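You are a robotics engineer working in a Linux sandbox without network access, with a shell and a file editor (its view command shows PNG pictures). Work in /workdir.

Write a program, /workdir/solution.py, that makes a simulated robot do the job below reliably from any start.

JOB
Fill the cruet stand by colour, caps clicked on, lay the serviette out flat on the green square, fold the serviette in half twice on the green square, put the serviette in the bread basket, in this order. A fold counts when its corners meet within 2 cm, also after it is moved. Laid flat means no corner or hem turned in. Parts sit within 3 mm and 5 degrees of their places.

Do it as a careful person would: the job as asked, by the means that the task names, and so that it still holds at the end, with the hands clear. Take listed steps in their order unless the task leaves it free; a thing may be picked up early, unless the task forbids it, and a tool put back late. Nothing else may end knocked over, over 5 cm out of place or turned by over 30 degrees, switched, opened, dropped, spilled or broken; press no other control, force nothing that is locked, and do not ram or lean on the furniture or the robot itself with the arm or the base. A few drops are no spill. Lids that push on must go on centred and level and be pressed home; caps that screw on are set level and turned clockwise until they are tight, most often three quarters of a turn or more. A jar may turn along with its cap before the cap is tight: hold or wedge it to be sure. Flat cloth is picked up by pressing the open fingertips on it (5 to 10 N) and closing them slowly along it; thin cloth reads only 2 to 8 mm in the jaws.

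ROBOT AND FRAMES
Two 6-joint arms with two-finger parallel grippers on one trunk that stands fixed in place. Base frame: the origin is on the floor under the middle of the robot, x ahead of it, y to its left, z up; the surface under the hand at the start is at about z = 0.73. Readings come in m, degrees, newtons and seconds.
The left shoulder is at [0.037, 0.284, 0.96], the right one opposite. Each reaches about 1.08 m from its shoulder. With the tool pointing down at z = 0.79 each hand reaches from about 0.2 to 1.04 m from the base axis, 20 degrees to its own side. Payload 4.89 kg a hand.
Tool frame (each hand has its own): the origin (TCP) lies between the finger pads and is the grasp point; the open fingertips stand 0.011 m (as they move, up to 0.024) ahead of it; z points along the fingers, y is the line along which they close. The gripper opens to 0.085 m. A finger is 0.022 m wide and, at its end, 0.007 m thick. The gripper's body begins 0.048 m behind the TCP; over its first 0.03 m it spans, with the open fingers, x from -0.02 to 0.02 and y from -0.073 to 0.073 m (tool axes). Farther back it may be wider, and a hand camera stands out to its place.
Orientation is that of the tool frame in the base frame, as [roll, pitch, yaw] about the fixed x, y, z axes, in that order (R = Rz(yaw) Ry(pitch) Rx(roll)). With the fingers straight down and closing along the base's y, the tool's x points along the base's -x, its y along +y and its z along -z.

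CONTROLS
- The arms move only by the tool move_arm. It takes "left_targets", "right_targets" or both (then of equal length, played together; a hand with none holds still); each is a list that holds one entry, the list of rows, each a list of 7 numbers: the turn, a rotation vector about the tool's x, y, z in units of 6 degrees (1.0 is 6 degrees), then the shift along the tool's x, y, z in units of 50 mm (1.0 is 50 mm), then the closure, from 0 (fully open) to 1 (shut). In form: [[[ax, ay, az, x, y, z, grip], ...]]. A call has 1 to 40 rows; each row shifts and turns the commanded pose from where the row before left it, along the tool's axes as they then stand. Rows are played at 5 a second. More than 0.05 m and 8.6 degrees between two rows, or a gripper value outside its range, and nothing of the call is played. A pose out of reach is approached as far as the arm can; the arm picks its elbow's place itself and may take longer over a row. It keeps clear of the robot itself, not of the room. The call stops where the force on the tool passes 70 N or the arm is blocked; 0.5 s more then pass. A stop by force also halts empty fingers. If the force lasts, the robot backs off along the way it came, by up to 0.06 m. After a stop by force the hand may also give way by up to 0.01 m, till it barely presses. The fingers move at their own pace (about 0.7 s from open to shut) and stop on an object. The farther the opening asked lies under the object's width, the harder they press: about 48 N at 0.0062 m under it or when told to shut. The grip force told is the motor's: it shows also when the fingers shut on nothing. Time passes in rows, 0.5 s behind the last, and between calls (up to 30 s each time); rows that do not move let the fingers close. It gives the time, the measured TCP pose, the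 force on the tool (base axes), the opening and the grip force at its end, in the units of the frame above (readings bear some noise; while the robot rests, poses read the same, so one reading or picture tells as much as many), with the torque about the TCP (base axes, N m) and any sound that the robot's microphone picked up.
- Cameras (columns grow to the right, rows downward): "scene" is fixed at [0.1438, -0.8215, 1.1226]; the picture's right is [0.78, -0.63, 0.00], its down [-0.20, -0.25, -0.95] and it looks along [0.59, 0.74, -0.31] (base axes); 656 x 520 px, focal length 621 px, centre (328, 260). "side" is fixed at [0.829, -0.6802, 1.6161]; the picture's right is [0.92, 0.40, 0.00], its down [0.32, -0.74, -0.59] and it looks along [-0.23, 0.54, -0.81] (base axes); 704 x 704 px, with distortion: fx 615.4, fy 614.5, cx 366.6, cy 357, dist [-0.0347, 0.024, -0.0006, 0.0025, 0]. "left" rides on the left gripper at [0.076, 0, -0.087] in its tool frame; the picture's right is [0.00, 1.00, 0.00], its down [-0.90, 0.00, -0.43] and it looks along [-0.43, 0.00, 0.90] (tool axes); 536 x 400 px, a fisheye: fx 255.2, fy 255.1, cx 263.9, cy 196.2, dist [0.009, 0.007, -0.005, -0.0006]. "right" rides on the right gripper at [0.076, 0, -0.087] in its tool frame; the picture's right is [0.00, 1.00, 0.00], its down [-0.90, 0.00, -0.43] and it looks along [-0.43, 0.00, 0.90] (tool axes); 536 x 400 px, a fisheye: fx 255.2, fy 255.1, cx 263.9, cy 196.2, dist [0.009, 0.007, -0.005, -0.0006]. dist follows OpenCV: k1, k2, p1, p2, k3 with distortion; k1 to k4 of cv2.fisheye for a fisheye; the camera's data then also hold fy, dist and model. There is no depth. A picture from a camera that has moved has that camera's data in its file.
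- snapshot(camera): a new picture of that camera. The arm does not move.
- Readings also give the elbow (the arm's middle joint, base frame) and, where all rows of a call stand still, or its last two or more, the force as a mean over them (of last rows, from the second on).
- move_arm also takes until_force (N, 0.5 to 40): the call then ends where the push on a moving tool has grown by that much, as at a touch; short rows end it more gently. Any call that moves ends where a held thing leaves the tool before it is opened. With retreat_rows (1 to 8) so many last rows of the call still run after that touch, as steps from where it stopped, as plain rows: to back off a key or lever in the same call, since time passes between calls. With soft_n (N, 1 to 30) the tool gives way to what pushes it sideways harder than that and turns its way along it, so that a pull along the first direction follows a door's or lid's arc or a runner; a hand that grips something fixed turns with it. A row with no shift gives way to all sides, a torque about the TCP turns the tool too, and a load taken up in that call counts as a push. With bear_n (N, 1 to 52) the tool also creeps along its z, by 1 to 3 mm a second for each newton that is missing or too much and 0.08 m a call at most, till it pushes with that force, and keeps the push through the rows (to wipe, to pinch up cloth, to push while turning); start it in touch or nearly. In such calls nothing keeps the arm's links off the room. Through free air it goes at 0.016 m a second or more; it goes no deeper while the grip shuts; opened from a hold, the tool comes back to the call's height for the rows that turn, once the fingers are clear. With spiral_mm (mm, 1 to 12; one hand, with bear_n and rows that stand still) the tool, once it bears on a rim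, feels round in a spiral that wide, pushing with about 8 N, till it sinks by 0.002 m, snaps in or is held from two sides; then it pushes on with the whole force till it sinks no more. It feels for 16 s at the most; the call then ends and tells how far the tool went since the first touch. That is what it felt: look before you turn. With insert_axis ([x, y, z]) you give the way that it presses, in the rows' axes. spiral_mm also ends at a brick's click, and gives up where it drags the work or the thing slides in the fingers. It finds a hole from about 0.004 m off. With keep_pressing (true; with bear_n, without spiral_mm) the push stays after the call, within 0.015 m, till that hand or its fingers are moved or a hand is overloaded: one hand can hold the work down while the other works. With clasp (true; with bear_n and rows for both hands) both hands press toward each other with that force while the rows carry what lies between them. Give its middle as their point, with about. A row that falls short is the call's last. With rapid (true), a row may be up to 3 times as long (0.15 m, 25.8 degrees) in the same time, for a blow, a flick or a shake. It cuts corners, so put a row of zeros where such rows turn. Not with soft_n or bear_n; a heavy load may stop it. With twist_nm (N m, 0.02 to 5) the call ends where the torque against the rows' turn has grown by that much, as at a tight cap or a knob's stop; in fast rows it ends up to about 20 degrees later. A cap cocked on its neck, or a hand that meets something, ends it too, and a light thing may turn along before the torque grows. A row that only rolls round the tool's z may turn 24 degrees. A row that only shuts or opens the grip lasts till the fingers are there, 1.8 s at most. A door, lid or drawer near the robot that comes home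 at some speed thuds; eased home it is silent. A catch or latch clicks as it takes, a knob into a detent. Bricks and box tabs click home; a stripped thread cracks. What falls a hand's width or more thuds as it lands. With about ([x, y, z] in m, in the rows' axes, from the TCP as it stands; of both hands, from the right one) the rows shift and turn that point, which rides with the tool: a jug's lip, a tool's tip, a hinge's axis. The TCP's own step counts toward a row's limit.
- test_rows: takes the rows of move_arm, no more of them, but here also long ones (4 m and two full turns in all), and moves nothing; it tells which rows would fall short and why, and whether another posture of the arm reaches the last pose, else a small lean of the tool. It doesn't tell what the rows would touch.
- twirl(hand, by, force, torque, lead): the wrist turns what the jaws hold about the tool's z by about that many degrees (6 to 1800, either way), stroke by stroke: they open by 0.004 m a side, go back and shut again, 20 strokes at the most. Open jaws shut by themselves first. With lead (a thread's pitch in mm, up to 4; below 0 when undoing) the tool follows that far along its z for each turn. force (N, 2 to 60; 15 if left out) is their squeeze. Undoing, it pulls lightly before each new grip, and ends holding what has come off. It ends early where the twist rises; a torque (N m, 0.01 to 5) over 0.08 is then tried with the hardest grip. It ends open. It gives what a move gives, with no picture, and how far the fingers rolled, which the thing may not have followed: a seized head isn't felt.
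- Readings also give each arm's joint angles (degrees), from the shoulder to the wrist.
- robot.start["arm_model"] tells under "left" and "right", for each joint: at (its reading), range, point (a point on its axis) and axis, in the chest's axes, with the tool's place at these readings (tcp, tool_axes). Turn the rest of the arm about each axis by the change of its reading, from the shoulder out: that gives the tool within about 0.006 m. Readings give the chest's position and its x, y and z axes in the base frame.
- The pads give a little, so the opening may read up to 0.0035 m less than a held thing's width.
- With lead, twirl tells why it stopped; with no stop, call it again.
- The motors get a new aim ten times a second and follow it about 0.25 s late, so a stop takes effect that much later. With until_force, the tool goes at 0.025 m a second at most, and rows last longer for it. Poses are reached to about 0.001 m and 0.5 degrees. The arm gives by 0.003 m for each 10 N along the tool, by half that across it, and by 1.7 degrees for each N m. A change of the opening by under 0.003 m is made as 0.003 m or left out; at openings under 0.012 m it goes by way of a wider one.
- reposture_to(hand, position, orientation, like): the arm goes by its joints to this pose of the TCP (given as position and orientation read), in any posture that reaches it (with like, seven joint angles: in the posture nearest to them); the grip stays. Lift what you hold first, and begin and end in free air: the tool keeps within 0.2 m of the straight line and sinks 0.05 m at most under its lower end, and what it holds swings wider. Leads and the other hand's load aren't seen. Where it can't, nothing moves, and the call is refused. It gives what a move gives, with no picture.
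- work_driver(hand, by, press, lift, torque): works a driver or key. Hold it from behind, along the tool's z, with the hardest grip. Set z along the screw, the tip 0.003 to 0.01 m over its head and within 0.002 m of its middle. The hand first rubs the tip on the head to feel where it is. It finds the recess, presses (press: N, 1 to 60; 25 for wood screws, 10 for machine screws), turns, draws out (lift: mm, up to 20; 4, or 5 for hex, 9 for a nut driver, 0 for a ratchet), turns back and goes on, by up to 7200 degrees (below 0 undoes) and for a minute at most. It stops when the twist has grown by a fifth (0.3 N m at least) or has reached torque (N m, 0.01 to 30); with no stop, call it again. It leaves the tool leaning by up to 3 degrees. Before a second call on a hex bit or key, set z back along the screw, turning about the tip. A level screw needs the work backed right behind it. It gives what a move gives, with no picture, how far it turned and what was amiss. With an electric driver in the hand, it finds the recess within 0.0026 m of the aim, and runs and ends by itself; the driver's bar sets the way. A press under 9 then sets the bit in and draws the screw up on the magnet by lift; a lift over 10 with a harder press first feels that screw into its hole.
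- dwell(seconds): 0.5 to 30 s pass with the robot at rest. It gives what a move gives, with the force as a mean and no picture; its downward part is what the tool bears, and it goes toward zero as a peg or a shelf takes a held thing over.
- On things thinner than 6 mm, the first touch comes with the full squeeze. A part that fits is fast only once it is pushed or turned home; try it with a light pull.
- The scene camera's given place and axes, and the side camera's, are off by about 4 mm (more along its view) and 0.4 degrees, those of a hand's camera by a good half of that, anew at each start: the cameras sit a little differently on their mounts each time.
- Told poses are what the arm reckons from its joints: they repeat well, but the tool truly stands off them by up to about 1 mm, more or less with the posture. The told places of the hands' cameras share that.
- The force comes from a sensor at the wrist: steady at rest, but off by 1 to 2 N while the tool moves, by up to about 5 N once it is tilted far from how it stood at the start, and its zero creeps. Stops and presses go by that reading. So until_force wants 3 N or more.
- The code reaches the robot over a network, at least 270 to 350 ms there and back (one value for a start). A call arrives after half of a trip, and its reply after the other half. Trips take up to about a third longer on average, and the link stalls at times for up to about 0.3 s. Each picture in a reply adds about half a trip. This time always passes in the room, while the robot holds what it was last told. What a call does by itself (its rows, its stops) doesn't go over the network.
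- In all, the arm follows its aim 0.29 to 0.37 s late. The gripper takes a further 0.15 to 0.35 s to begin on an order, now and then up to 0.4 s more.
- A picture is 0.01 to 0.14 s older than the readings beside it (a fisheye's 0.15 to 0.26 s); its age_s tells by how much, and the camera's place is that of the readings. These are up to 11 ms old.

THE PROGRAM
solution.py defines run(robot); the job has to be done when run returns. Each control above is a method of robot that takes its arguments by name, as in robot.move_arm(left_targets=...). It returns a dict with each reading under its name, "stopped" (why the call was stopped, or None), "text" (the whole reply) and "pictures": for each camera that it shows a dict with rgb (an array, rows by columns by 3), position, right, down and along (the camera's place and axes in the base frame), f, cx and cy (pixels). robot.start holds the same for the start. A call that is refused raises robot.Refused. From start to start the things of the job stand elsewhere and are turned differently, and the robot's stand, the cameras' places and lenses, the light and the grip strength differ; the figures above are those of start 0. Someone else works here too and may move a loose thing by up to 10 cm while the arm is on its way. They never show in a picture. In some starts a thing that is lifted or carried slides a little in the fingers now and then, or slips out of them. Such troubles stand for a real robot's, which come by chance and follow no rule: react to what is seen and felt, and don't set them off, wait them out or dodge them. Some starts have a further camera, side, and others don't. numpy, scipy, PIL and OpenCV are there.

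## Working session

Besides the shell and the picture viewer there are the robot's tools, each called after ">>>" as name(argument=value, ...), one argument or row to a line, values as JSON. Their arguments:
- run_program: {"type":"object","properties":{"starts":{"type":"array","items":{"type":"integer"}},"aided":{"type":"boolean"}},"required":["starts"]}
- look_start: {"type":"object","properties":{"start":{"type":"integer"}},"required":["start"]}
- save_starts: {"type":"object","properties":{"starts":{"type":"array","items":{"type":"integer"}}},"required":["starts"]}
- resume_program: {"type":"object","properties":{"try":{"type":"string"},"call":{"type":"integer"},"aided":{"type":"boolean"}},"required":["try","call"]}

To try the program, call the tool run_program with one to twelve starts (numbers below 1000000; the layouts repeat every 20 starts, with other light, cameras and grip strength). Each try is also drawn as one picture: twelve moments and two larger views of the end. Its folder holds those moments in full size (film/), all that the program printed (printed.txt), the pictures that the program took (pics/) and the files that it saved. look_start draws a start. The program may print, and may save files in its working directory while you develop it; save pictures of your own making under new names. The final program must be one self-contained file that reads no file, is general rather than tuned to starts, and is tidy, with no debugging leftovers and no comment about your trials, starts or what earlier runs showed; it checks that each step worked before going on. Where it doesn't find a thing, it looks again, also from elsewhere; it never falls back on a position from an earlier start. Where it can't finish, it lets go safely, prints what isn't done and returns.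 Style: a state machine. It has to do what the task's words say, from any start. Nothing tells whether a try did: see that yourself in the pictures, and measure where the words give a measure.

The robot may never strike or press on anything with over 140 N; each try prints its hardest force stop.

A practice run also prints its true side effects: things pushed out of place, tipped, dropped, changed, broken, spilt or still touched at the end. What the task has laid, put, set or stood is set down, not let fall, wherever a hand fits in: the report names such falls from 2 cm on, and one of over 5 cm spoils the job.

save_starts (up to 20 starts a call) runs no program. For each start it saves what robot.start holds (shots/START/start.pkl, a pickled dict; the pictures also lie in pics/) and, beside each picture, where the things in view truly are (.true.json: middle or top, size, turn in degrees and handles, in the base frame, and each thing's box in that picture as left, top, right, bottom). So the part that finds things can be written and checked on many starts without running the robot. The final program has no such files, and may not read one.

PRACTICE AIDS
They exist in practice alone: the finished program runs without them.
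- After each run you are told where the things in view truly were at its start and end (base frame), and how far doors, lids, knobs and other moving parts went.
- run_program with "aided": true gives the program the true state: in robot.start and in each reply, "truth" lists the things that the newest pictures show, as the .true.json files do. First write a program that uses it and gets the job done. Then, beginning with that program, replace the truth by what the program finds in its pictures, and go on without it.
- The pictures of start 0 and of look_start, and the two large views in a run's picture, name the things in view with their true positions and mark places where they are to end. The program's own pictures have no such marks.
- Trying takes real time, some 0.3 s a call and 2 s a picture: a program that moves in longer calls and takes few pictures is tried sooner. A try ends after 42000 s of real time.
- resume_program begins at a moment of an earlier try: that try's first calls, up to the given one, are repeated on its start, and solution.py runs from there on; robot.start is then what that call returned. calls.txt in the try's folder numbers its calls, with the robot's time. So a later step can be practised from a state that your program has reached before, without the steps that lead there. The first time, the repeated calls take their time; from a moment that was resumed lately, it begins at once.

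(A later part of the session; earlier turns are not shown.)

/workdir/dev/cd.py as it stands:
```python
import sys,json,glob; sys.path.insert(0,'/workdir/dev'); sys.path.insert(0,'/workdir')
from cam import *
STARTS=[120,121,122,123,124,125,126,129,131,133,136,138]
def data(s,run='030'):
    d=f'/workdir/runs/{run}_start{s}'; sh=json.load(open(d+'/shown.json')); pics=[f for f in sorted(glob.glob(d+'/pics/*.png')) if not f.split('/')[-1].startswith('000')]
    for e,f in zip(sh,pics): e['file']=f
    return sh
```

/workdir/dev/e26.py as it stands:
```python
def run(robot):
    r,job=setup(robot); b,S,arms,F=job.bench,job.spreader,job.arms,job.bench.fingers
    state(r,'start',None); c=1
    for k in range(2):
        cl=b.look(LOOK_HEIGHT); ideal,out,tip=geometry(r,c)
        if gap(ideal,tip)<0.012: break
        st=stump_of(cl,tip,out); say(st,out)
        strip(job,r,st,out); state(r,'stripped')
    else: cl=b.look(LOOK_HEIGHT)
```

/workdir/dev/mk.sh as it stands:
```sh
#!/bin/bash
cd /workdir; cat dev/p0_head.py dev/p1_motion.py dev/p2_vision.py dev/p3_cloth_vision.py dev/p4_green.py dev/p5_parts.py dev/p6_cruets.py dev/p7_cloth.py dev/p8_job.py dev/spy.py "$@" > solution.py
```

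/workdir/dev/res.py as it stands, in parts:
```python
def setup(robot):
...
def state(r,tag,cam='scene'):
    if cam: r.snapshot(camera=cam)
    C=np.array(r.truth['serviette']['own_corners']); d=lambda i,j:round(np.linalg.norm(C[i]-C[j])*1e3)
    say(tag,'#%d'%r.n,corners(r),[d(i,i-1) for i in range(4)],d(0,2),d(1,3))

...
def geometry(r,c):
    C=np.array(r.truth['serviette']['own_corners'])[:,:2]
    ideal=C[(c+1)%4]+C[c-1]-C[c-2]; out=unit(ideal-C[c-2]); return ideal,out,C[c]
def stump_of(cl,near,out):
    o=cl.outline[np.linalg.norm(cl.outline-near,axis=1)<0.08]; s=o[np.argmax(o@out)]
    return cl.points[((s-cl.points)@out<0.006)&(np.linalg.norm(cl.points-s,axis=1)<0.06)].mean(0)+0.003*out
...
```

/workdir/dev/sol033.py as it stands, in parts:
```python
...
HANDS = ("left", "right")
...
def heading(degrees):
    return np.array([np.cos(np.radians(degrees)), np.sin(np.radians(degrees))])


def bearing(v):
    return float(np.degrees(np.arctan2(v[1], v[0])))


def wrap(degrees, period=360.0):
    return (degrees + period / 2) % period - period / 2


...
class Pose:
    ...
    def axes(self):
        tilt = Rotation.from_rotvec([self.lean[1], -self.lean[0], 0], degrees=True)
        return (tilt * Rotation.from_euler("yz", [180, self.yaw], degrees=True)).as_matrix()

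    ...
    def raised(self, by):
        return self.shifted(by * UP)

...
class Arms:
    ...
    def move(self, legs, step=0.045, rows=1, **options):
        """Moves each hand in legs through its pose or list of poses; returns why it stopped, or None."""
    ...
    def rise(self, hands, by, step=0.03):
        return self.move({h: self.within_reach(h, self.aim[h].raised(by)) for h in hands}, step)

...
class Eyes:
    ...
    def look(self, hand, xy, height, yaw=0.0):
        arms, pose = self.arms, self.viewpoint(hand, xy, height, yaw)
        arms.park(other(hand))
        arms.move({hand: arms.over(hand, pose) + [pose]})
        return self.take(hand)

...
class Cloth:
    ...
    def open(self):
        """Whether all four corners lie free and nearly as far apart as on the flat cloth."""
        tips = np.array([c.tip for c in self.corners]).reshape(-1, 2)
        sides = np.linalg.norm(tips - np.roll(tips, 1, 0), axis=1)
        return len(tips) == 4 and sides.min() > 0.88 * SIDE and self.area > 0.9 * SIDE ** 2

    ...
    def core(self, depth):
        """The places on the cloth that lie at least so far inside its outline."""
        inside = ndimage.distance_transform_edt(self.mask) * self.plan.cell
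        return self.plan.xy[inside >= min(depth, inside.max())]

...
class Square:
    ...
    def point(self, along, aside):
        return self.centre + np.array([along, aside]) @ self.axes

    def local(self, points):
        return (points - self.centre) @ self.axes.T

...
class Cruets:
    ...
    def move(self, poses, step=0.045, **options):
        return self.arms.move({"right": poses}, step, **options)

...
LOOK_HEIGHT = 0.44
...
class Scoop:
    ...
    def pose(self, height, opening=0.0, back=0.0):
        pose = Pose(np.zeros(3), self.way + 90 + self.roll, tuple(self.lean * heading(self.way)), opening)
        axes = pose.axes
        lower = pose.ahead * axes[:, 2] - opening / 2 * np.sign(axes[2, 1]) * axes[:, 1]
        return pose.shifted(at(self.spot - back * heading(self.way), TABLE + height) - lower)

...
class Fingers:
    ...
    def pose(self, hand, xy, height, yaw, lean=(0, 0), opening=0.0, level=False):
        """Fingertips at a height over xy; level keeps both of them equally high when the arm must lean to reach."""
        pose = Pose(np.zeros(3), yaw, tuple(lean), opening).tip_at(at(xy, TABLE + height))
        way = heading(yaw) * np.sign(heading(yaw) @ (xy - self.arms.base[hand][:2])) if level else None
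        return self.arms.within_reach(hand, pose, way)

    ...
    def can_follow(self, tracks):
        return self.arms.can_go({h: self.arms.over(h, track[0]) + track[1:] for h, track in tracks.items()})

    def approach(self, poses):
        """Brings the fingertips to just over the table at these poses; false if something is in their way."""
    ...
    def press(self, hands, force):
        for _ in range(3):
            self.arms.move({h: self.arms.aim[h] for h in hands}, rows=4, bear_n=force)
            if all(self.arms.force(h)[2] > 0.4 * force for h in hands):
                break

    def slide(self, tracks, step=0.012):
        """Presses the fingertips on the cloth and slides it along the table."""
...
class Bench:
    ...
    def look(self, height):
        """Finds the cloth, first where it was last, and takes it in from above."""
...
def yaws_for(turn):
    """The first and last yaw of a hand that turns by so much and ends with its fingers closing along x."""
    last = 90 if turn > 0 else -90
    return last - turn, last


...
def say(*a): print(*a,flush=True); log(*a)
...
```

View /tmp/a.png

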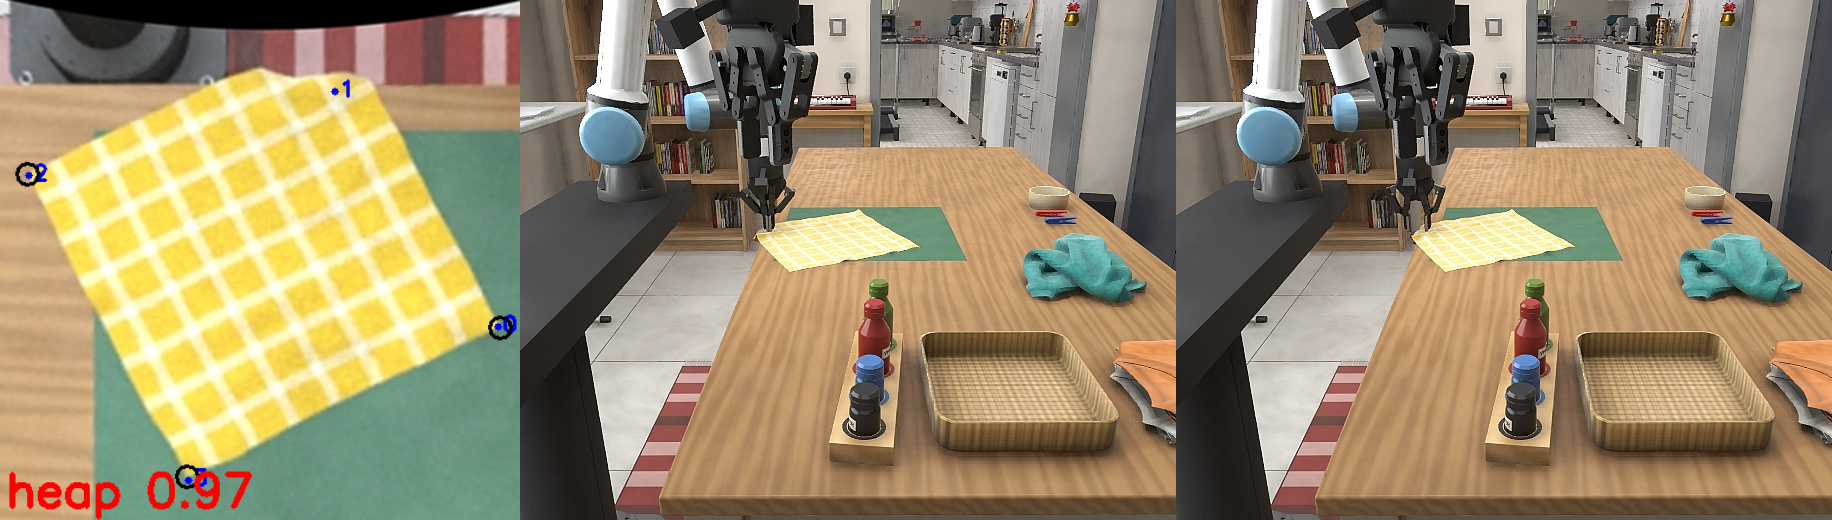

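```bash
cd /workdir; cat >> dev/res.py <<'E'
def strip(job,r,stump,out,behind=0.040,w=0.028,lean=13,over=0.031):
    F,arms,b=job.bench.fingers,job.arms,job.bench; green=b.green; spot=stump-behind*out
    turn=wrap(green.turn+180-bearing(out)); shares=np.linspace(0,1,2+int(abs(turn)/25)); pivot,radius=green.point(0.01,0),0.17
    arc=[pivot+radius*heading(bearing(out)+s*turn) for s in shares[1:]]; first,last=yaws_for(turn)
    def P(xy,s,lean=lean):
        way=heading(bearing(out)+s*turn); return F.pose('left',xy+(w/2+0.004)*way,0,first+s*turn,lean*way,w)
    track=[P(xy,s) for xy,s in zip([spot]+arc+[green.point(b.edge+behind-over,0)],list(shares)+[1])]
    F.approach({'left':track[0]}); F.press(['left'],6); dz=arms.aim['left'].p[2]-track[0].p[2]
    arms.move({'left':[p.raised(dz) for p in track[1:]]},0.02,bear_n=6)
    state(r,'at edge')
    for run in (0.02,0.06):
        arms.move({'left':P(green.point(b.edge+behind-over+run,0),1).raised(dz)},0.005,bear_n=6); state(r,'back %g'%run)
    arms.move({'left':P(green.point(b.edge+behind-over+run,0),1,0).raised(dz)},0.005,rows=3,bear_n=6)
    arms.rise(['left'],0.04,0.02); b.where=green.centre
E
dev/mk.sh dev/lab7.py dev/mounts.py dev/res.py dev/e26.py
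```

```text
(no output)
```

>>> resume_program(
  try="033_start178",
  call=207,
  aided=true,
)

```text
start 178: the program ran to its end; ended at 525 s after 35 calls; force stops 0; side effects: none; picture: runs/042_start178/film.png
truly, at the start (base frame, m): cruet stand middle [0.586, -0.313, 0.742], turned -97.0 degrees; oil cruet middle [0.47, -0.45, 0.78], turned -58.0 degrees; vinegar cruet middle [0.419, -0.154, 0.78], turned 76.0 degrees; salt cruet middle [0.481, -0.242, 0.757], turned -83.0 degrees; pepper cruet middle [0.481, -0.309, 0.757], turned -92.0 degrees; oil cap middle [0.411, -0.315, 0.739], turned -37.0 degrees; vinegar cap middle [0.493, -0.359, 0.739], turned 61.0 degrees; salt cap middle [0.392, -0.414, 0.739], turned 79.0 degrees; pepper cap middle [0.415, -0.244, 0.739], turned 114.0 degrees; serviette middle [0.571, -0.003, 0.746], its own corners [[0.594, 0.06, 0.731], [0.504, 0.034, 0.733], [0.533, -0.123, 0.731], [0.647, 0.004, 0.731]], 31% lying open; green square top [0.6, 0.35, 0.73], turned -90.0 degrees; basket top [0.753, -0.32, 0.734], turned -90.0 degrees; bread basket middle [0.753, -0.32, 0.75], turned -90.0 degrees
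truly, at the end (base frame, m): cruet stand middle [0.587, -0.313, 0.742], turned -97.0 degrees; oil cruet middle [0.599, -0.221, 0.788], turned -55.0 degrees; vinegar cruet middle [0.591, -0.286, 0.788], turned 79.0 degrees; salt cruet middle [0.583, -0.349, 0.765], turned -81.0 degrees; pepper cruet middle [0.576, -0.409, 0.765], turned -89.0 degrees; oil cap middle [0.599, -0.221, 0.838], turned -94.0 degrees; vinegar cap middle [0.591, -0.286, 0.838], turned 65.0 degrees; salt cap middle [0.583, -0.349, 0.793], turned 43.0 degrees; pepper cap middle [0.576, -0.409, 0.793], turned -23.0 degrees; serviette middle [0.537, 0.284, 0.732], its own corners [[0.623, 0.472, 0.736], [0.429, 0.348, 0.731], [0.44, 0.097, 0.731], [0.716, 0.193, 0.731]], 92% lying open; green square top [0.6, 0.35, 0.73], turned -90.0 degrees; basket top [0.753, -0.32, 0.734], turned -90.0 degrees; bread basket middle [0.753, -0.32, 0.75], turned -90.0 degrees
start #1 [[738,426,737],[479,390,731],[445,127,731],[737,133,731]] [293, 262, 265, 292] 419 364
[0.4639452  0.40699926] [-0.7119832   0.70219649]
at edge #8 [[662,458,736],[416,354,731],[445,101,731],[729,172,731]] [294, 267, 255, 293] 418 362
back 0.02 #10 [[662,458,736],[419,356,731],[445,101,731],[729,172,731]] [294, 264, 256, 293] 418 360
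back 0.06 #12 [[662,458,736],[447,364,730],[445,101,731],[729,172,731]] [294, 235, 263, 293] 418 341
stripped #15 [[662,458,737],[429,365,731],[445,101,731],[729,172,731]] [294, 251, 264, 293] 418 357
[0.41276602 0.38349124] [-0.85274089  0.52233416]
at edge #24 [[623,473,736],[389,348,731],[440,97,731],[716,193,731]] [295, 265, 256, 292] 418 362
back 0.02 #26 [[623,473,736],[395,348,730],[440,97,731],[716,193,731]] [295, 260, 255, 292] 418 356
back 0.06 #28 [[623,472,736],[432,347,730],[440,97,731],[716,193,731]] [294, 228, 250, 292] 417 323
stripped #31 [[623,472,736],[429,348,731],[440,97,731],[716,193,731]] [294, 230, 251, 292] 417 326
```

```bash
cd /workdir; cat >> dev/res.py <<'E'
def to_edge(job,stump,out,depth):
    F,b=job.bench.fingers,job.bench; green=b.green; spot=stump-(depth+0.018)*out
    turn=wrap(green.turn+180-bearing(out)); shares=np.linspace(0,1,2+int(abs(turn)/25)); pivot,radius=green.point(0.05,-0.05),0.19
    arc=[pivot+radius*heading(bearing(out)+s*turn) for s in shares[1:]]; first,last=yaws_for(turn)
    F.slide({'left':F.track('left',[spot]+arc+[green.point(b.edge+0.009,-0.05)],list(first+shares*turn)+[last])},0.02)
    b.where=green.point(b.edge+0.15,-0.05)
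def strip(job,r,cl,depth):
    F,arms,b=job.bench.fingers,job.arms,job.bench; green=b.green
    loc=green.local(cl.points); y=loc[loc[:,0]<b.edge+0.012,1].mean(); far=green.local(cl.core(0.025)); far=far[np.argmax(far[:,0]-np.abs(far[:,1]-y))]
    over=depth+0.009; run=over+0.025; x=b.edge-over+0.008; say('y',y,'far',far)
    hold=F.track('left',[green.point(*far),green.point(far[0]+run,far[1])],0)
    top=[F.pose('right',green.point(x+d,y),0.0045,0) for d in (0.04,0,run,run-0.008)]
    say(F.can_follow({'left':[hold[0]]*2+hold[1:],'right':top[:3]}))
    F.approach({'left':hold[0],'right':top[0]}); F.press(['left'],7)
    arms.move({'right':top[:2]},0.01); state(r,'ceiling')
    dz=arms.aim['left'].p[2]-hold[0].p[2]
    arms.move({'left':hold[1].raised(dz),'right':top[2]},0.006); state(r,'pulled')
    arms.move({'right':top[3]}); F.press(['right'],8)
    arms.rise(HANDS,0.04,0.02); b.where=b.where+run*green.axes[0]
E
cat > dev/e26.py <<'E'
def run(robot):
    r,job=setup(robot); b,S,arms,F=job.bench,job.spreader,job.arms,job.bench.fingers
    state(r,'start',None); c=1
    cl=b.look(LOOK_HEIGHT); ideal,out,tip=geometry(r,c)
    st=stump_of(cl,tip,out); depth=(ideal-st)@out; say(st,out,depth)
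    to_edge(job,st,out,depth); cl=b.look(LOOK_HEIGHT); state(r,'at edge',None)
    strip(job,r,cl,depth)
    cl=b.look(LOOK_HEIGHT); state(r,'stripped',None)
E
dev/mk.sh dev/lab7.py dev/mounts.py dev/res.py dev/e26.py
```

```text
(no output)
```

>>> resume_program(
  try="033_start178",
  call=207,
  aided=true,
)

```text
start 178: the program ran to its end; ended at 519 s after 28 calls; force stops 0; side effects: none; picture: runs/043_start178/film.png
truly, at the start (base frame, m): cruet stand middle [0.586, -0.313, 0.742], turned -97.0 degrees; oil cruet middle [0.47, -0.45, 0.78], turned -58.0 degrees; vinegar cruet middle [0.419, -0.154, 0.78], turned 76.0 degrees; salt cruet middle [0.481, -0.242, 0.757], turned -83.0 degrees; pepper cruet middle [0.481, -0.309, 0.757], turned -92.0 degrees; oil cap middle [0.411, -0.315, 0.739], turned -37.0 degrees; vinegar cap middle [0.493, -0.359, 0.739], turned 61.0 degrees; salt cap middle [0.392, -0.414, 0.739], turned 79.0 degrees; pepper cap middle [0.415, -0.244, 0.739], turned 114.0 degrees; serviette middle [0.571, -0.003, 0.746], its own corners [[0.594, 0.06, 0.731], [0.504, 0.034, 0.733], [0.533, -0.123, 0.731], [0.647, 0.004, 0.731]], 31% lying open; green square top [0.6, 0.35, 0.73], turned -90.0 degrees; basket top [0.753, -0.32, 0.734], turned -90.0 degrees; bread basket middle [0.753, -0.32, 0.75], turned -90.0 degrees
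truly, at the end (base frame, m): cruet stand middle [0.587, -0.313, 0.742], turned -97.0 degrees; oil cruet middle [0.599, -0.221, 0.788], turned -55.0 degrees; vinegar cruet middle [0.591, -0.286, 0.788], turned 79.0 degrees; salt cruet middle [0.583, -0.349, 0.765], turned -81.0 degrees; pepper cruet middle [0.576, -0.409, 0.765], turned -89.0 degrees; oil cap middle [0.599, -0.221, 0.838], turned -94.0 degrees; vinegar cap middle [0.591, -0.286, 0.838], turned 65.0 degrees; salt cap middle [0.583, -0.349, 0.793], turned 43.0 degrees; pepper cap middle [0.576, -0.409, 0.793], turned -23.0 degrees; serviette middle [0.574, 0.261, 0.731], its own corners [[0.627, 0.462, 0.737], [0.377, 0.315, 0.731], [0.517, 0.059, 0.731], [0.77, 0.205, 0.731]], 100% lying open; green square top [0.6, 0.35, 0.73], turned -90.0 degrees; basket top [0.753, -0.32, 0.734], turned -90.0 degrees; bread basket middle [0.753, -0.32, 0.75], turned -90.0 degrees
start #1 [[738,426,737],[479,390,731],[445,127,731],[737,133,731]] [293, 262, 265, 292] 419 364
[0.4639452  0.40699926] [-0.7119832   0.70219649] 0.021905756885681627
at edge #12 [[576,461,737],[372,310,703],[471,57,731],[718,208,731]] [290, 256, 273, 289] 417 362
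y -0.06901385390428211 far [ 0.0475 -0.0695]
True
ceiling #18 [[576,461,737],[373,310,703],[471,57,731],[718,208,731]] [290, 255, 273, 289] 417 361
pulled #20 [[627,462,737],[377,315,731],[517,59,731],[771,205,731]] [295, 290, 292, 293] 418 409
stripped #28 [[627,462,737],[377,315,731],[517,59,731],[770,205,731]] [294, 290, 292, 292] 418 408
```

```bash
cd /workdir; grep -E "^#|LOOK" runs/043_start178/log.txt | cut -c1-200 | sed -n 12,32p; python3 - <<'E'
import cv2,glob,numpy as np
L=[cv2.imread(f) for f in sorted(glob.glob('runs/043_start178/look_*.png'))]
cv2.imwrite('/tmp/a.png',np.hstack(L))
E
```

```text
#11 t167 c487.0 mv   L[0.5847, 0.2992, 1.0745] F[0.0, 0.4, 0.7] w0.0853
#12 t170 c487.0 snapshot {'camera': 'left'} 
LOOK 2 heap A0.0837 3 2 open False flat False f2 False f4 False box [0.291 0.297] 30 -0.04 0.004 pic 12
#13 t175 c487.0 test_rows   every row is in reach
#14 t194 c493.5 mv   L[0.6482, 0.2808, 0.7844] F[0.4, 0.7, 0.8] w0.0 R[0.3894, 0.2811, 0.7888] F[-0.3, 0.6, 0.2] w0.0
#15 t204 c494.9 mv   L[0.6473, 0.281, 0.758] F[1.0, 0.6, 0.9] w0.0 R[0.3866, 0.2814, 0.7626] F[-0.6, 0.7, 1.0] w0.0
#16 t218 c496.9 mv {'bear_n': 7}  L[0.6479, 0.2808, 0.7555] F[-0.8, -0.2, 8.6] w0.0
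#17 t239 c499.0 mv   R[0.3471, 0.2809, 0.7587] F[0.1, 0.5, 0.2] w0.0
#18 t245 c499.0 snapshot {'camera': 'scene'} 
#19 t283 c502.8 mv   L[0.7037, 0.2805, 0.7555] F[-1.1, 0.2, 5.6] w0.0 R[0.4033, 0.2808, 0.7589] F[-0.6, 0.9, 0.6] w0.0
#20 t288 c502.8 snapshot {'camera': 'scene'} 
#21 t304 c504.6 mv   R[0.3953, 0.281, 0.758] F[-0.5, 0.5, 0.4] w0.0
#22 t321 c506.5 mv {'bear_n': 8}  R[0.3949, 0.2814, 0.7549] F[-2.0, -1.5, 10.5] w0.0
#23 t331 c508.0 mv   L[0.7037, 0.2801, 0.7933] F[0.3, 0.4, -0.1] w0.0 R[0.3949, 0.2807, 0.7893] F[-0.3, 0.4, 0.4] w0.0
#24 t349 c513.0 mv   R[0.4777, -0.3802, 1.0607] F[-0.9, 0.3, 0.2] w0.0403
#25 t360 c515.9 mv   L[0.6659, 0.2593, 1.0742] F[1.1, -0.1, 1.1] w0.0853
#26 t363 c515.9 snapshot {'camera': 'left'} 
#27 t371 c518.6 mv   L[0.65, 0.2611, 1.1138] F[0.8, -0.7, 0.3] w0.0853
#28 t374 c518.6 snapshot {'camera': 'left'} 
LOOK 3 heap A0.0874 4 4 open True flat True f2 False f4 False box [0.296 0.294] 30 -0.005 0.004 pic 28
```

View /tmp/a.png

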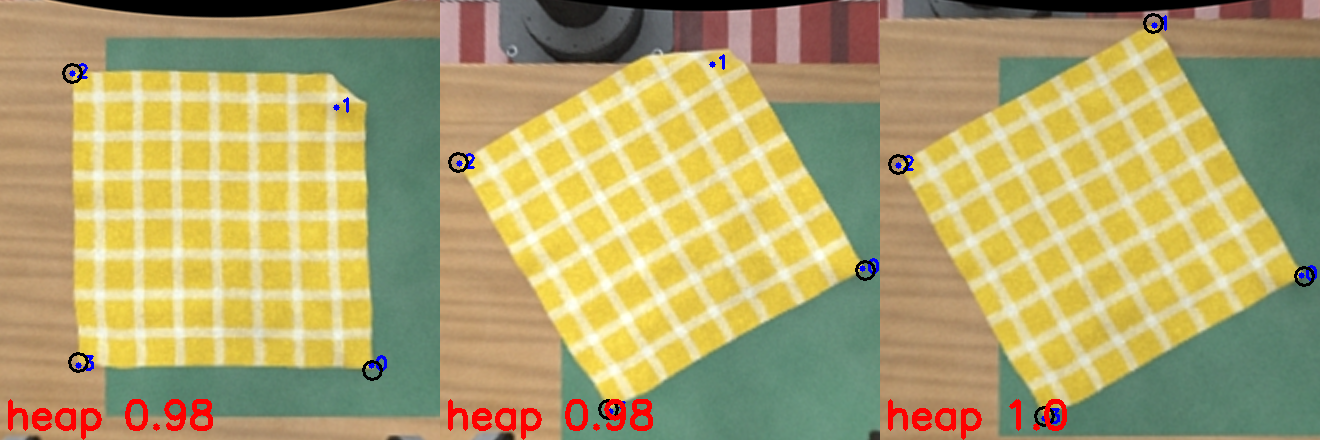

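```bash
cd /workdir; for s in 169 171 172 174 175 176 177 178 179; do echo == $s; grep -B3 "DO set_down" runs/033_start$s/log.txt | grep -E "^#|^P" | sed -E 's/the commanded pose[^L]*//; s/F\[[^]]*\]//g' | cut -c1-210; done; grep -A22 "call 347" runs/033_start176/log.txt | sed -E 's/F\[[^]]*\]//g' | cut -c1-200; ls runs | sed 's/_start.*//' | uniq -c | tr '\n' ' '
```

```text
== 169
#260 t2864 c603.9 mv   R[0.532, 0.3463, 0.7547]  w0.002
P right 0.002
#261 t2919 c609.0 mv  stopped in row 20 (left hand): the held thing left the tool; L[0.8109, 0.3032, 1.109]  w0.0 R[0.8076, 0.0954, 1.1102]  w0.002
#306 t3506 c711.5 mv {'bear_n': 9}  L[0.6273, 0.0522, 0.7558]  w0.04
#307 t3536 c714.7 mv   L[0.6226, 0.0338, 0.7575]  w0.0005
P left 0.0005
#418 t5261 c955.7 mv   R[0.5396, 0.115, 0.7552]  w0.0025
P right 0.0025
#419 t5280 c957.0 mv   L[0.729, 0.1318, 0.7908]  w0.0015 R[0.5389, 0.1144, 0.8066]  w0.0025 left hand out of reach, approached as far as the arm can: row 2 (row 2: the arm would meet the other arm; short by 0.0
== 171
#361 t4111 c802.4 mv   R[0.5554, 0.1453, 0.7551]  w0.002
P right 0.002
#362 t4154 c805.3 mv   L[0.7275, 0.1815, 1.0227]  w0.0024 R[0.5416, 0.1444, 1.029]  w0.002 left hand out of reach, approached as far as the arm can: row 10 (row 10: the arm would meet the other arm; short by 0.
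#376 t4432 c837.8 mv {'bear_n': 9}  L[0.5841, 0.1569, 0.754]  w0.0404
#377 t4466 c841.0 mv   L[0.5959, 0.1412, 0.7557]  w0.0
P left 0.0
#394 t4715 c877.2 mv   R[0.5833, 0.162, 0.7565]  w0.0016
P right 0.0016
#395 t4775 c881.8 mv   L[0.8121, 0.3101, 1.1112]  w0.0016 R[0.8057, 0.1839, 1.1105]  w0.0004
P right 0.0024
#422 t5314 c945.1 mv   L[0.8113, 0.3415, 1.1097]  w0.0016 R[0.8053, 0.1519, 1.1108]  w0.0024
#423 t5337 c946.9 mv {'until_force': 3} stopped in row 5 (right hand): touch L[0.8113, 0.3552, 1.1097]  w0.0 R[0.8048, 0.1386, 1.1102]  w0.0024
== 172
#260 t2329 c593.5 mv   R[0.5813, 0.1252, 0.7557]  w0.002
P right 0.002
#261 t2362 c596.5 mv   L[0.7798, 0.1327, 1.0181]  w0.002 R[0.5799, 0.1265, 1.0194]  w0.002 left hand out of reach, approached as far as the arm can: row 9 (row 9: the arm would meet the other arm; short by 0.00
#343 t3607 c780.7 mv {'bear_n': 9}  L[0.7466, 0.0349, 0.7536]  w0.0405
#344 t3630 c783.9 mv   L[0.7403, 0.017, 0.7551]  w0.0013
P left 0.0013
#492 t5711 c1105.1 mv {'bear_n': 9}  R[0.7876, -0.0194, 0.7537]  w0.0405
#493 t5756 c1108.3 mv   R[0.8023, -0.0063, 0.7554]  w0.0
P right 0.0
== 174
#458 t6156 c1052.9 mv   R[0.5744, 0.0591, 0.7554]  w0.0021
P right 0.0021
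#459 t6201 c1056.0 mv   L[0.7492, 0.0819, 1.021]  w0.0021 R[0.5604, 0.0712, 1.0273]  w0.0021 left hand out of reach, approached as far as the arm can: row 10 (row 10: the arm would meet the other arm; short by 
== 175
#296 t2534 c712.1 mv {'bear_n': 9}  R[0.6992, 0.1369, 0.7544]  w0.0404
#297 t2573 c715.2 mv   R[0.6991, 0.1559, 0.7559]  w0.0
P right 0.0
== 176
== 177
#205 t1884 c475.7 mv {'bear_n': 9}  L[0.7077, 0.2428, 0.7534]  w0.04
#206 t1904 c478.9 mv   L[0.6959, 0.2277, 0.7548]  w0.0
P left 0.0
#223 t2013 c509.3 mv {'bear_n': 9}  L[0.708, 0.2273, 0.7534]  w0.04
#224 t2040 c512.5 mv   L[0.6953, 0.2127, 0.7548]  w0.0
P left 0.0
#264 t2725 c590.9 mv {'bear_n': 9}  L[0.6892, 0.2266, 0.7534]  w0.0403
#265 t2755 c594.1 mv   L[0.68, 0.2105, 0.7549]  w0.0013
P left 0.0013
== 178
#471 t6023 c1094.6 mv   R[0.6075, 0.21, 0.7551]  w0.0019
P right 0.0019
#472 t6062 c1097.7 mv   L[0.7714, 0.2695, 1.0239]  w0.0019 R[0.582, 0.2152, 1.0259]  w0.0019 left hand out of reach, approached as far as the arm can: row 10 (row 10: the arm would meet the other arm; short by 
== 179
#373 t3912 c783.6 mv {'bear_n': 9}  R[0.4664, 0.3563, 0.7534]  w0.0408
#374 t3946 c786.8 mv   R[0.4772, 0.3719, 0.755]  w0.0012
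P right 0.0012
      1 002       5 003      12 004       1 005       1 006       1 007       1 008      12 009       1 010       1 011       1 012       1 013      12 014       1 015      12 016      12 017       1 018       1 019       1 020       1 021       1 022       1 023       1 024       1 025       1 026       1 027       1 028       1 029      12 030      12 031       8 032      12 033       1 034       1 035       1 036       1 037       1 038       1 039       1 040       1 041       1 042       1 043 
```

```bash
cd /workdir; cat dev/sh.py /tmp/lib.py /tmp/z.py; sed -n 1,138p dev/p2_vision.py; sed -n 1,50p dev/p4_green.py
```

```text
import sys,json,glob; sys.path.insert(0,'/workdir/dev'); sys.path.insert(0,'/workdir')
from cam import *
def shown(run,s):
    d=f'/workdir/runs/{run}_start{s}'; sh=json.load(open(d+'/shown.json')); pics=[f for f in sorted(glob.glob(d+'/pics/*.png')) if not f.split('/')[-1].startswith('000')]
    for e,f in zip(sh,pics): e['file']=f
    return sh
def pic(run,s,n): return [e for e in shown(run,s) if e['n']>=n][0]
import sys,time,collections; sys.path.insert(0,'/workdir/dev')
from cd import *
from sh import *
import cam
def DEBUG(*a): pass
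exec(''.join(open('/workdir/dev/'+f).read() for f in('p0_head.py','p1_motion.py','p2_vision.py','p3_cloth_vision.py','p4_green.py','p5_parts.py')))
S31=[147,148,150,152,154,155,157,159,140,144,153,156]
parts={str(p):p for p in [*CRUETS.values(),*CAPS.values()]}
def view(e): return View(loadpic(e['file']),np.array(e['mount']))
def tcp(v):
    told=np.array([v.picture[k] for k in("right","down","along")],float).T; C=Rotation.from_matrix(np.array([[0,1,0],[-0.9,0,-0.43],[-0.43,0,0.9]]).T).as_matrix(); R=Rotation.from_matrix(told).as_matrix()@C.T
    return np.array(v.picture['position'])-R@CAMERA_AT
exec(open('/tmp/lib.py').read())
import re
def looks(run,s):
    L=[l for l in open(f'/workdir/runs/{run}_start{s}/log.txt') if l.startswith(('LOOK','TRUE'))]
    return {int(a.split()[1]):(int(a.split()[-1]),np.array(eval(b.split()[3]))/1e3) for a,b in zip(L[::2],L[1::2])}
if __name__=='__main__':
  ims=[]
  for s,k,c in ((178,6,1),(178,7,1),(178,9,1),(178,11,1),(178,14,1),(169,5,3),(169,7,3),(169,9,3),(176,12,3),(176,15,3),(174,4,0),(174,5,0),(174,6,0),(174,7,0),(172,4,0),(176,3,2),(176,21,3),(174,15,1)):
    n,C=looks('033',s)[k]; e=pic('033',s,n); v=view(e); pl=Plan(v,C[c,:2],0.06,cell=0.0004)
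    im=np.clip(pl.rgb,0,255).astype(np.uint8)[:,:,::-1].copy(); cv2.circle(im,(150,150),3,(255,0,0),-1)
    ideal=C[(c+1)%4]+C[c-1]-C[(c+2)%4]
    cv2.putText(im,f'{s}/{k} z{C[c,2]*1e3-730:.0f} d{gap(ideal,C[c])*1e3:.0f}',(4,22),0,0.7,(0,0,255),2); ims.append(im)
  cv2.imwrite('/tmp/a.png',cam.grid(ims,6))
# ---------------------------------------------------------------- pictures

CAMERA_AT = np.array([0.076, 0.0, -0.087])      # a hand's camera in its tool frame
CLEAR_ROWS = 222                                # rows below this show the hand's own fingers


def tones(rgb):
    """Log green over red, log blue over green and log green."""
    level = np.log(rgb + 4.0)
    return np.stack([level[..., 1] - level[..., 0], level[..., 2] - level[..., 1], level[..., 1]], -1)


class View:
    """One picture from a hand's fisheye camera; mount is a correction of the camera's told place."""

    def __init__(self, picture, mount=np.zeros(6)):
        self.picture = picture
        self.rgb = np.ascontiguousarray(picture["rgb"])
        told = np.array([picture[k] for k in ("right", "down", "along")], float).T
        told = Rotation.from_matrix(told).as_matrix()
        self.axes = told @ Rotation.from_rotvec(mount[:3]).as_matrix()
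        self.eye = np.array(picture["position"], float) + told @ mount[3:]
        self.focal = np.array([picture["f"], picture["fy"]])
        self.middle = np.array([picture["cx"], picture["cy"]])

    def bent(self, angle):
        k, square = self.picture["dist"], angle * angle
        return angle * (1 + square * (k[0] + square * (k[1] + square * (k[2] + square * k[3]))))

    def pixels(self, points):
        local = (points - self.eye) @ self.axes
        off = np.maximum(np.hypot(local[..., 0], local[..., 1]), 1e-9)
        return local[..., :2] * (self.bent(np.arctan2(off, local[..., 2])) / off)[..., None] * self.focal + self.middle

    def points(self, pixels, z):
        """Where the rays through the pixels meet the level z."""
        flat = (pixels - self.middle) / self.focal
        off = np.maximum(np.linalg.norm(flat, axis=-1), 1e-9)
        angle = off
        for _ in range(4):
            angle = angle + off - self.bent(angle)
        rays = np.concatenate([flat * (np.sin(angle) / off)[..., None], np.cos(angle)[..., None]], -1) @ self.axes.T
        return self.eye[:2] + rays[..., :2] * ((z - self.eye[2]) / rays[..., 2])[..., None]

    def showing(self, xy, z=TABLE):
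        """The pixels that show these places of one level."""
        return self.pixels(np.concatenate([xy, np.full_like(xy[..., :1], z)], -1)).astype(np.float32)

    def clear(self, pixels, between=False):
        """Whether the pixels show the room and not the hand; between adds those between its open fingers."""
        aside, row = np.abs(pixels[..., 0] - self.middle[0]), pixels[..., 1]
        return (row > 2) & (row < CLEAR_ROWS + 60 * (between & (aside < 42))) & (np.linalg.norm(pixels - self.middle, axis=-1) < 245)

    @cached_property
    def wood(self):
        """The tones of the table's top."""
        tone = tones(cv2.blur(self.rgb[:CLEAR_ROWS], (3, 3))[::2, ::2].astype(np.float32)).reshape(-1, 3)
        like = tone[np.all((tone > [-0.38, -0.52, 4.0]) & (tone < [-0.13, -0.13, 6.0]), axis=1)]
        return np.median(like, 0) if len(like) > 200 else np.array([-0.24, -0.32, 4.9])


class Plan:
    """A view redrawn as a map of one level; its tones are taken relative to the table's wood."""

    def __init__(self, view, centre, half, z=TABLE + 0.001, cell=0.001):
        count = int(2 * half / cell)
        self.view, self.cell, self.origin = view, cell, np.asarray(centre[:2]) - cell * (count - 1) / 2
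        self.xy = self.origin + cell * np.moveaxis(np.indices((count, count)), 0, -1)
        uv = view.showing(self.xy, z)
        self.rgb = cv2.remap(view.rgb, uv[..., 0], uv[..., 1], cv2.INTER_CUBIC).astype(np.float32)
        self.seen = view.clear(uv)
        tone = tones(cv2.GaussianBlur(self.rgb, (0, 0), 0.0012 / cell)) - view.wood
        self.green, self.blue, self.light = np.moveaxis(tone, -1, 0)

    def sample(self, layer, points):
        cells = (np.asarray(points) - self.origin) / self.cell
        return ndimage.map_coordinates(layer.astype(np.float32), np.moveaxis(np.atleast_2d(cells), -1, 0), order=1)

    def tidy(self, mask, close, thin):
        disc = lambda size: cv2.getStructuringElement(cv2.MORPH_ELLIPSE, (int(size / self.cell) | 1,) * 2)
        mask = cv2.morphologyEx((mask & self.seen).astype(np.uint8), cv2.MORPH_CLOSE, disc(close))
        return cv2.morphologyEx(mask, cv2.MORPH_OPEN, disc(thin)) > 0

    @staticmethod
    def best_patch(mask, weight):
        labels, count = ndimage.label(mask)
        if not count:
            return mask
        return ndimage.binary_fill_holes(labels == 1 + np.argmax(ndimage.sum(weight, labels, range(1, count + 1))))

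    def outline(self, mask):
        """The edge of a patch, anticlockwise, with a point to each millimetre."""
        edge = max(cv2.findContours(mask.astype(np.uint8), cv2.RETR_EXTERNAL, cv2.CHAIN_APPROX_NONE)[0], key=len)
        edge = ndimage.gaussian_filter1d(edge[:, 0, ::-1] * self.cell + self.origin, 1.0, axis=0, mode="wrap")
        if np.sum(edge[:, 0] * np.roll(edge[:, 1], -1) - edge[:, 1] * np.roll(edge[:, 0], -1)) < 0:
            edge = edge[::-1]
        run = np.r_[0, np.cumsum(np.linalg.norm(np.diff(edge, axis=0), axis=1))]
        return np.stack([np.interp(np.arange(0, run[-1], 0.001), run, edge[:, k]) for k in (0, 1)], -1)


class Eyes:
    """Takes pictures with the hands' cameras and learns how each truly sits on its hand."""

    def __init__(self, arms):
        self.arms = arms
        self.mount = {h: np.zeros(6) for h in HANDS}

    def take(self, hand):
        return View(self.arms.robot.snapshot(camera=hand)["pictures"][hand], self.mount[hand])

    def viewpoint(self, hand, xy, height, yaw=0.0):
        """The pose whose picture has xy amid its clear part, from as straight above as the arm reaches."""
        way = unit(xy - self.arms.base[hand][:2])
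        for slant in range(0, 41, 2):
            pose = Pose(np.zeros(3), yaw, tuple(slant * way - 7 * heading(yaw)))
            back, up = height * heading(90 - slant)
            pose = pose.shifted(at(xy - back * way, TABLE + up) - pose.axes @ CAMERA_AT)
            if self.arms.wrist(hand, pose)[2] < ARM_REACH:
                break
        return pose

    def look(self, hand, xy, height, yaw=0.0):
        arms, pose = self.arms, self.viewpoint(hand, xy, height, yaw)
        arms.park(other(hand))
        arms.move({hand: arms.over(hand, pose) + [pose]})
        return self.take(hand)

    def calibrate(self, hand, sightings, misfit, guess):
        """Fits the camera's mount and a landmark's figures to (view, pixels, label) sightings of that landmark."""
        def residuals(x):
            errors = [misfit(x[6:], View(view.picture, x[:6]), pixels, label).ravel() for view, pixels, label in sightings]
            return np.concatenate([e / (0.0003 * np.sqrt(len(e))) for e in errors] + [x[:3] / 0.005, x[3:6] / 0.003])

        fit = least_squares(residuals, np.r_[self.mount[hand], guess], x_scale=0.001, loss="soft_l1")
        self.mount[hand] = fit.x[:6]
        return fit.x[6:]


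# ---------------------------------------------------------------- finding the green square and the basket

BASKET = 0.2                # the side of the basket's rim
RIM = TABLE + 0.04


class Square:
    """A level rectangle: its middle, its turn and its sides along and across that turn."""

    def __init__(self, centre, turn, size):
        self.centre, self.turn, self.size = np.array(centre, float), float(turn), np.array(size, float)
        self.axes = np.array([heading(turn), heading(turn + 90)])

    @classmethod
    def around(cls, points):
        centre, size, turn = cv2.minAreaRect(np.float32(points * 1000))
        size = size if abs(wrap(turn, 180)) < 45 else size[::-1]
        return cls(np.array(centre) / 1000, wrap(turn, 90), np.array(size) / 1000)

    def facing(self, turn):
        """The same rectangle, described from the one of its four turns that is nearest to this."""
        quarters = round((turn - self.turn) / 90)
        return Square(self.centre, self.turn + 90 * quarters, np.roll(self.size, quarters))

    def point(self, along, aside):
        return self.centre + np.array([along, aside]) @ self.axes

    def local(self, points):
        return (points - self.centre) @ self.axes.T

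    def outside(self, points):
        """How far points lie outside the rectangle; below zero inside it."""
        return (np.abs(self.local(points)) - self.size / 2).max(-1)


def green_patch(plan):
    like = (plan.green > 0.34) & (plan.green < 0.75) & (plan.blue > -0.08) & (plan.blue < 0.36)
    mask = plan.tidy(like, 0.006, 0.02)
    return plan.best_patch(mask, mask)


def green_edges(view, square):
    """The pixels at which the square's green gives way to wood."""
    plan = Plan(view, square.centre, 0.3, TABLE)
    steps, found = np.arange(-0.014, 0.0141, 0.0005), []
    for quarter in range(4):
        out = heading(square.turn + 90 * quarter)
        for aside in np.linspace(-0.43, 0.43, 24) * square.size.mean():
            line = square.centre + aside * across(out) + (square.size[quarter % 2] / 2 + steps)[:, None] * out
            tone = plan.sample(plan.green, line)
```

```bash
cd /workdir; grep -h "would meet" runs/033_start*/log.txt | grep -v test_rows | sed -E 's/F\[[^]]*\]//g' | cut -c1-330 | head -12; echo; grep -h "test_rows" runs/033_start*/log.txt | sed -E 's/^#[0-9]+ t[0-9]+ c[0-9.]+ //; s/[0-9.]+/N/g' | cut -c1-150 | sort | uniq -c | sort -rn | head; awk '/^LOOK 15/,/^LOOK 16/' runs/033_start176/log.txt | sed -E 's/F\[[^]]*\]//g; s/the commanded pose[^L]*//' | cut -c1-200
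```

```text
#415 t5190 c950.3 mv {'bear_n': 9}  R[0.5383, 0.1144, 0.7533]  w0.0408 right hand out of reach, approached as far as the arm can: row 2 (row 2: the arm would meet the robot's body; short by 0.0 m and 0.0 degrees)
#416 t5205 c951.4 mv {'bear_n': 9}  R[0.5383, 0.1144, 0.7533]  w0.0408 right hand out of reach, approached as far as the arm can: row 1 (row 1: the arm would meet the robot's body; short by 0.0 m and 0.0 degrees)
#417 t5219 c952.5 mv {'bear_n': 9}  R[0.5383, 0.1144, 0.7533]  w0.0408 right hand out of reach, approached as far as the arm can: row 1 (row 1: the arm would meet the robot's body; short by 0.0 m and 0.0 degrees)
#419 t5280 c957.0 mv   L[0.729, 0.1318, 0.7908]  w0.0015 R[0.5389, 0.1144, 0.8066]  w0.0025 left hand out of reach, approached as far as the arm can: row 2 (row 2: the arm would meet the other arm; short by 0.013 m and 0.0 degrees)
#421 t5316 c960.0 mv   R[0.5391, 0.1148, 0.8337]  w0.0405 right hand out of reach, approached as far as the arm can: row 1 (row 1: the arm would meet the other arm; short by 0.034 m and 0.0 degrees)
#422 t5331 c961.1 mv   L[0.7289, 0.1316, 0.819]  w0.0015 left hand out of reach, approached as far as the arm can: row 1 (row 1: the arm would meet the other arm; short by 0.006 m and 0.0 degrees)
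#424 t5352 c964.0 mv   R[0.5384, 0.1148, 0.8597]  w0.0405 right hand out of reach, approached as far as the arm can: row 1 (row 1: the arm would meet the other arm; short by 0.009 m and 0.0 degrees)
#425 t5355 c965.2 mv   L[0.729, 0.132, 0.8398]  w0.0395 left hand out of reach, approached as far as the arm can: row 1 (row 1: the arm would meet the other arm; short by 0.02 m and 0.0 degrees)
#427 t5362 c967.0 mv   R[0.5387, 0.1146, 0.8816]  w0.0405 right hand out of reach, approached as far as the arm can: row 1 (row 1: the arm would meet the other arm; short by 0.02 m and 0.0 degrees)
#428 t5367 c968.7 mv   L[0.7288, 0.1321, 0.8586]  w0.0853 left hand out of reach, approached as far as the arm can: row 1 (row 1: the arm would meet the other arm; short by 0.006 m and 0.0 degrees)
#362 t4154 c805.3 mv   L[0.7275, 0.1815, 1.0227]  w0.0024 R[0.5416, 0.1444, 1.029]  w0.002 left hand out of reach, approached as far as the arm can: row 10 (row 10: the arm would meet the other arm; short by 0.021 m and 5.0 degrees)
#261 t2362 c596.5 mv   L[0.7798, 0.1327, 1.0181]  w0.002 R[0.5799, 0.1265, 1.0194]  w0.002 left hand out of reach, approached as far as the arm can: row 9 (row 9: the arm would meet the other arm; short by 0.004 m and 1.0 degrees)

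    281 test_rows   every row is in reach
     24 test_rows   left hand would fall short: row N, N, N, N, N, N, N, N, N, N (row N: the arm would meet the robot's body; short by N m and N degrees; anot
     24 test_rows   left hand would fall short: row N, N, N, N, N, N, N, N, N (row N: the arm would meet the robot's body; short by N m and N degrees; another
     15 test_rows   left hand would fall short: row N, N (row N: the arm would meet the other arm; short by N m and N degrees; another posture of the arm reac
     13 test_rows   left hand would fall short: row N (row N: the arm would meet the other arm; short by N m and N degrees; another posture of the arm reaches
     12 test_rows   left hand would fall short: row N, N, N, N, N, N, N, N (row N: the arm would meet the robot's body; short by N m and N degrees; another po
     12 test_rows   left hand would fall short: row N, N (row N: the arm would meet the robot's body; short by N m and N degrees; another posture of the arm r
     10 test_rows   left hand would fall short: row N, N, N (row N: the arm would meet the other arm; short by N m and N degrees; another posture of the arm r
      3 test_rows   left hand would fall short: row N, N, N, N, N, N, N (row N: the arm would meet the robot's body; short by N m and N degrees; another postu
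      3 test_rows   left hand would fall short: row N, N, N, N, N (row N: the arm would meet the robot's body; short by N m and N degrees; another posture of 
LOOK 15 square_ A0.0876 3 2 open False flat False f2 False f4 False box [0.295 0.296] 0 -0.013 0.004 pic 345
TRUE 1.0 0.74 [[450,344,736],[453,48,731],[745,51,731],[724,324,731]] sides [275, 296, 292, 274] diags 416 387
STATE spread  call 345
#346 t3969 c773.9 mv   L[0.6637, 0.3362, 1.0745]  w0.0848
#347 t3972 c773.9 snapshot {'camera': 'left'} 
#348 t3975 c773.9 test_rows   every row is in reach
DO lift_and_lay call 348
#349 t3985 c779.1 mv   L[0.4744, 0.3197, 0.7815]  w0.04 R[0.4738, 0.0752, 0.7844]  w0.04
#350 t3991 c780.4 mv   L[0.4739, 0.3221, 0.7564]  w0.04 R[0.475, 0.0731, 0.7556]  w0.04
#351 t4008 c782.1 mv {'bear_n': 9}  L[0.4746, 0.3211, 0.7535]  w0.0403
#352 t4043 c785.3 mv   L[0.4618, 0.3074, 0.7552]  w0.0019
P left 0.0019
#353 t4064 c787.1 mv {'bear_n': 9}  R[0.4754, 0.0735, 0.7538]  w0.0403
#354 t4106 c790.1 mv   R[0.4612, 0.0853, 0.7553]  w0.0016
P right 0.0016
#355 t4170 c794.7 mv   L[0.7611, 0.3019, 1.1117]  w0.0019 R[0.7582, 0.0929, 1.1107]  w0.0013
#356 t4197 c796.6 mv {'until_force': 3} stopped in row 7 (right hand): the held thing left the tool; L[0.762, 0.3293, 1.1085]  w0.0019 R[0.7601, 0.069, 1.1087]  w0.0008
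#357 t4255 c801.3 mv   L[0.5065, 0.3264, 0.7566]  w0.0019 R[0.5069, 0.0739, 0.7563]  w0.0008
#358 t4277 c803.0 mv {'bear_n': 4}  L[0.507, 0.3263, 0.7559]  w0.0019 R[0.5076, 0.0738, 0.754]  w0.0008
#359 t4307 c805.8 mv   L[0.4896, 0.3438, 0.7513]  w0.0544 R[0.4908, 0.0564, 0.7502]  w0.0544
#360 t4317 c807.3 mv   L[0.4888, 0.3442, 0.7904]  w0.0541 R[0.4894, 0.0554, 0.7878]  w0.0541
STATE check_cloth  call 360
#361 t4328 c811.2 mv   R[0.4798, -0.3794, 1.0594]  w0.0413
#362 t4338 c814.5 mv   L[0.6845, 0.1993, 1.0742]  w0.0848
#363 t4341 c814.5 snapshot {'camera': 'left'} 
#364 t4348 c817.4 mv   L[0.6928, 0.3065, 1.0743]  w0.0848
#365 t4350 c817.4 snapshot {'camera': 'left'} 
LOOK 16 lift_an A0.0275 0 0 open False flat False f2 False f4 False box [0.274 0.113] -3 -0.049 0.027 pic 365
```

```bash
cd /workdir; ls runs/017_start*/ | head -30 | tr '\n' ' '; ls -d runs/01[467]_* | tr '\n' ' '; for r in 014 016 017; do ls runs/${r}_*/shown.json 2>/dev/null | wc -l; done; grep -h -m3 -E "LOOK|TRUE" runs/017_start*/log.txt | head -4 | cut -c1-220
```

```text
runs/017_start197/: calls.txt film.png log.txt look_01.png look_02.png look_03.png look_04.png look_05.png look_06.png look_07.png look_08.png look_09.png look_10.png look_11.png look_12.png look_13.png look_14.png look_15.png look_16.png look_17.png look_18.png look_19.png look_20.png look_21.png look_22.png look_23.png look_24.png printed.txt solution.py runs/014_start12 runs/014_start13 runs/014_start14 runs/014_start15 runs/014_start16 runs/014_start17 runs/014_start18 runs/014_start19 runs/014_start20 runs/014_start21 runs/014_start22 runs/014_start23 runs/016_start117 runs/016_start137 runs/016_start157 runs/016_start17 runs/016_start177 runs/016_start3 runs/016_start37 runs/016_start43 runs/016_start57 runs/016_start63 runs/016_start77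 runs/016_start97 runs/017_start197 runs/017_start24 runs/017_start25 runs/017_start26 runs/017_start27 runs/017_start28 runs/017_start29 runs/017_start39 runs/017_start40 runs/017_start41 runs/017_start42 runs/017_start83 0
0
0
LOOK 1 heap A0.0292 1 0 open False flat False f2 False f4 False box [0.149 0.208] -0.035 0.022 pic 11
TRUE 0.34 0.784 [[0.57, -0.034, 0.731], [0.493, -0.083, 0.731], [0.534, -0.233, 0.731], [0.647, -0.042, 0.73]] sides [0.077, 0.091, 0.156, 0.222] diags 0.202 0.159
LOOK 2 tease A0.0410 1 0 open False flat False f2 False f4 False box [0.19  0.234] -0.041 0.026 pic 18
LOOK 1 heap A0.0256 1 0 open False flat False f2 False f4 False box [0.13  0.209] -0.037 0.026 pic 13
```

```bash
cd /workdir; sed -n 288,310p dev/p7_cloth.py; python3 - <<'E'
import json,glob,numpy as np,collections
for s in range(20):
    T={}
    for f in glob.glob(f'shots/{s}/**/*.true.json',recursive=True):
        j=json.load(open(f)); j=j if isinstance(j,list) else j.get('things',j)
        for t in j: T[(t['name'],tuple(np.round(t.get('centre') or t.get('top') or t.get('middle'),2)))]=t
    g=[k[1] for k in T if k[0]=='green square']
    if not g: continue
    g=np.array(g[0]); o=[]
    for (n,p),t in T.items():
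        d=np.array(p)-g
        if n not in('green square','serviette') and 'cruet' not in n and 'cap' not in n and n!='basket' and d[0]<0.6 and abs(d[1])<0.62 and p[2]>0.7: o.append(f"{n}({d[0]:.2f},{d[1]:.2f})")
    print(s,g[:2],' '.join(o))
E
```

```text
    def start_afresh(self):
        self.best, self.stale = 0.0, 0

    def choose(self, cloth):
        bench = self.bench
        if cloth.open and self.streak("square up") < 3 and self.square_up(cloth):
            return
        ear = cloth.dog_ear() if self.streak("lift") else None
        if ear and self.steps.count("peel") < 2 + 2 * self.steps.count("shake out"):
            return self.peel(*ear)
        if self.stale > 9 or bench.hand_for(bench.where) == "right":
            return self.shake_out(cloth)
        if min(self.streak("lift"), self.stale) < 2:
            if cloth.corners and not cloth.open:
                cloth = bench.look_again(cloth)
            plan = self.plan_lift(cloth.hems())
            if not plan and self.stale:
                plan = self.plan_lift(cloth.part_hems(0.19 if self.stale < 3 else 0.14))
            if plan:
                return self.lift_and_lay(*plan)
        return self.tease(cloth)

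    def square_up(self, cloth):
0 [0.7  0.35] 
1 [0.7 0.3] 
2 [0.7  0.15] 
3 [0.6 0.3] 
4 [0.6 0.3] 
5 [0.7  0.25] 
6 [0.6  0.25] 
7 [0.7  0.25] 
8 [0.6 0.3] 
9 [0.65 0.2 ] 
10 [0.7  0.25] 
11 [0.65 0.25] 
12 [0.7  0.25] 
13 [0.7 0.3] 
14 [0.65 0.25] 
15 [0.6 0.3] 
16 [0.6 0.2] 
17 [0.6  0.25] teal t-shirt(0.38,-0.28)
18 [0.6  0.35] 
19 [0.6  0.25] teal t-shirt(0.38,-0.28)
```

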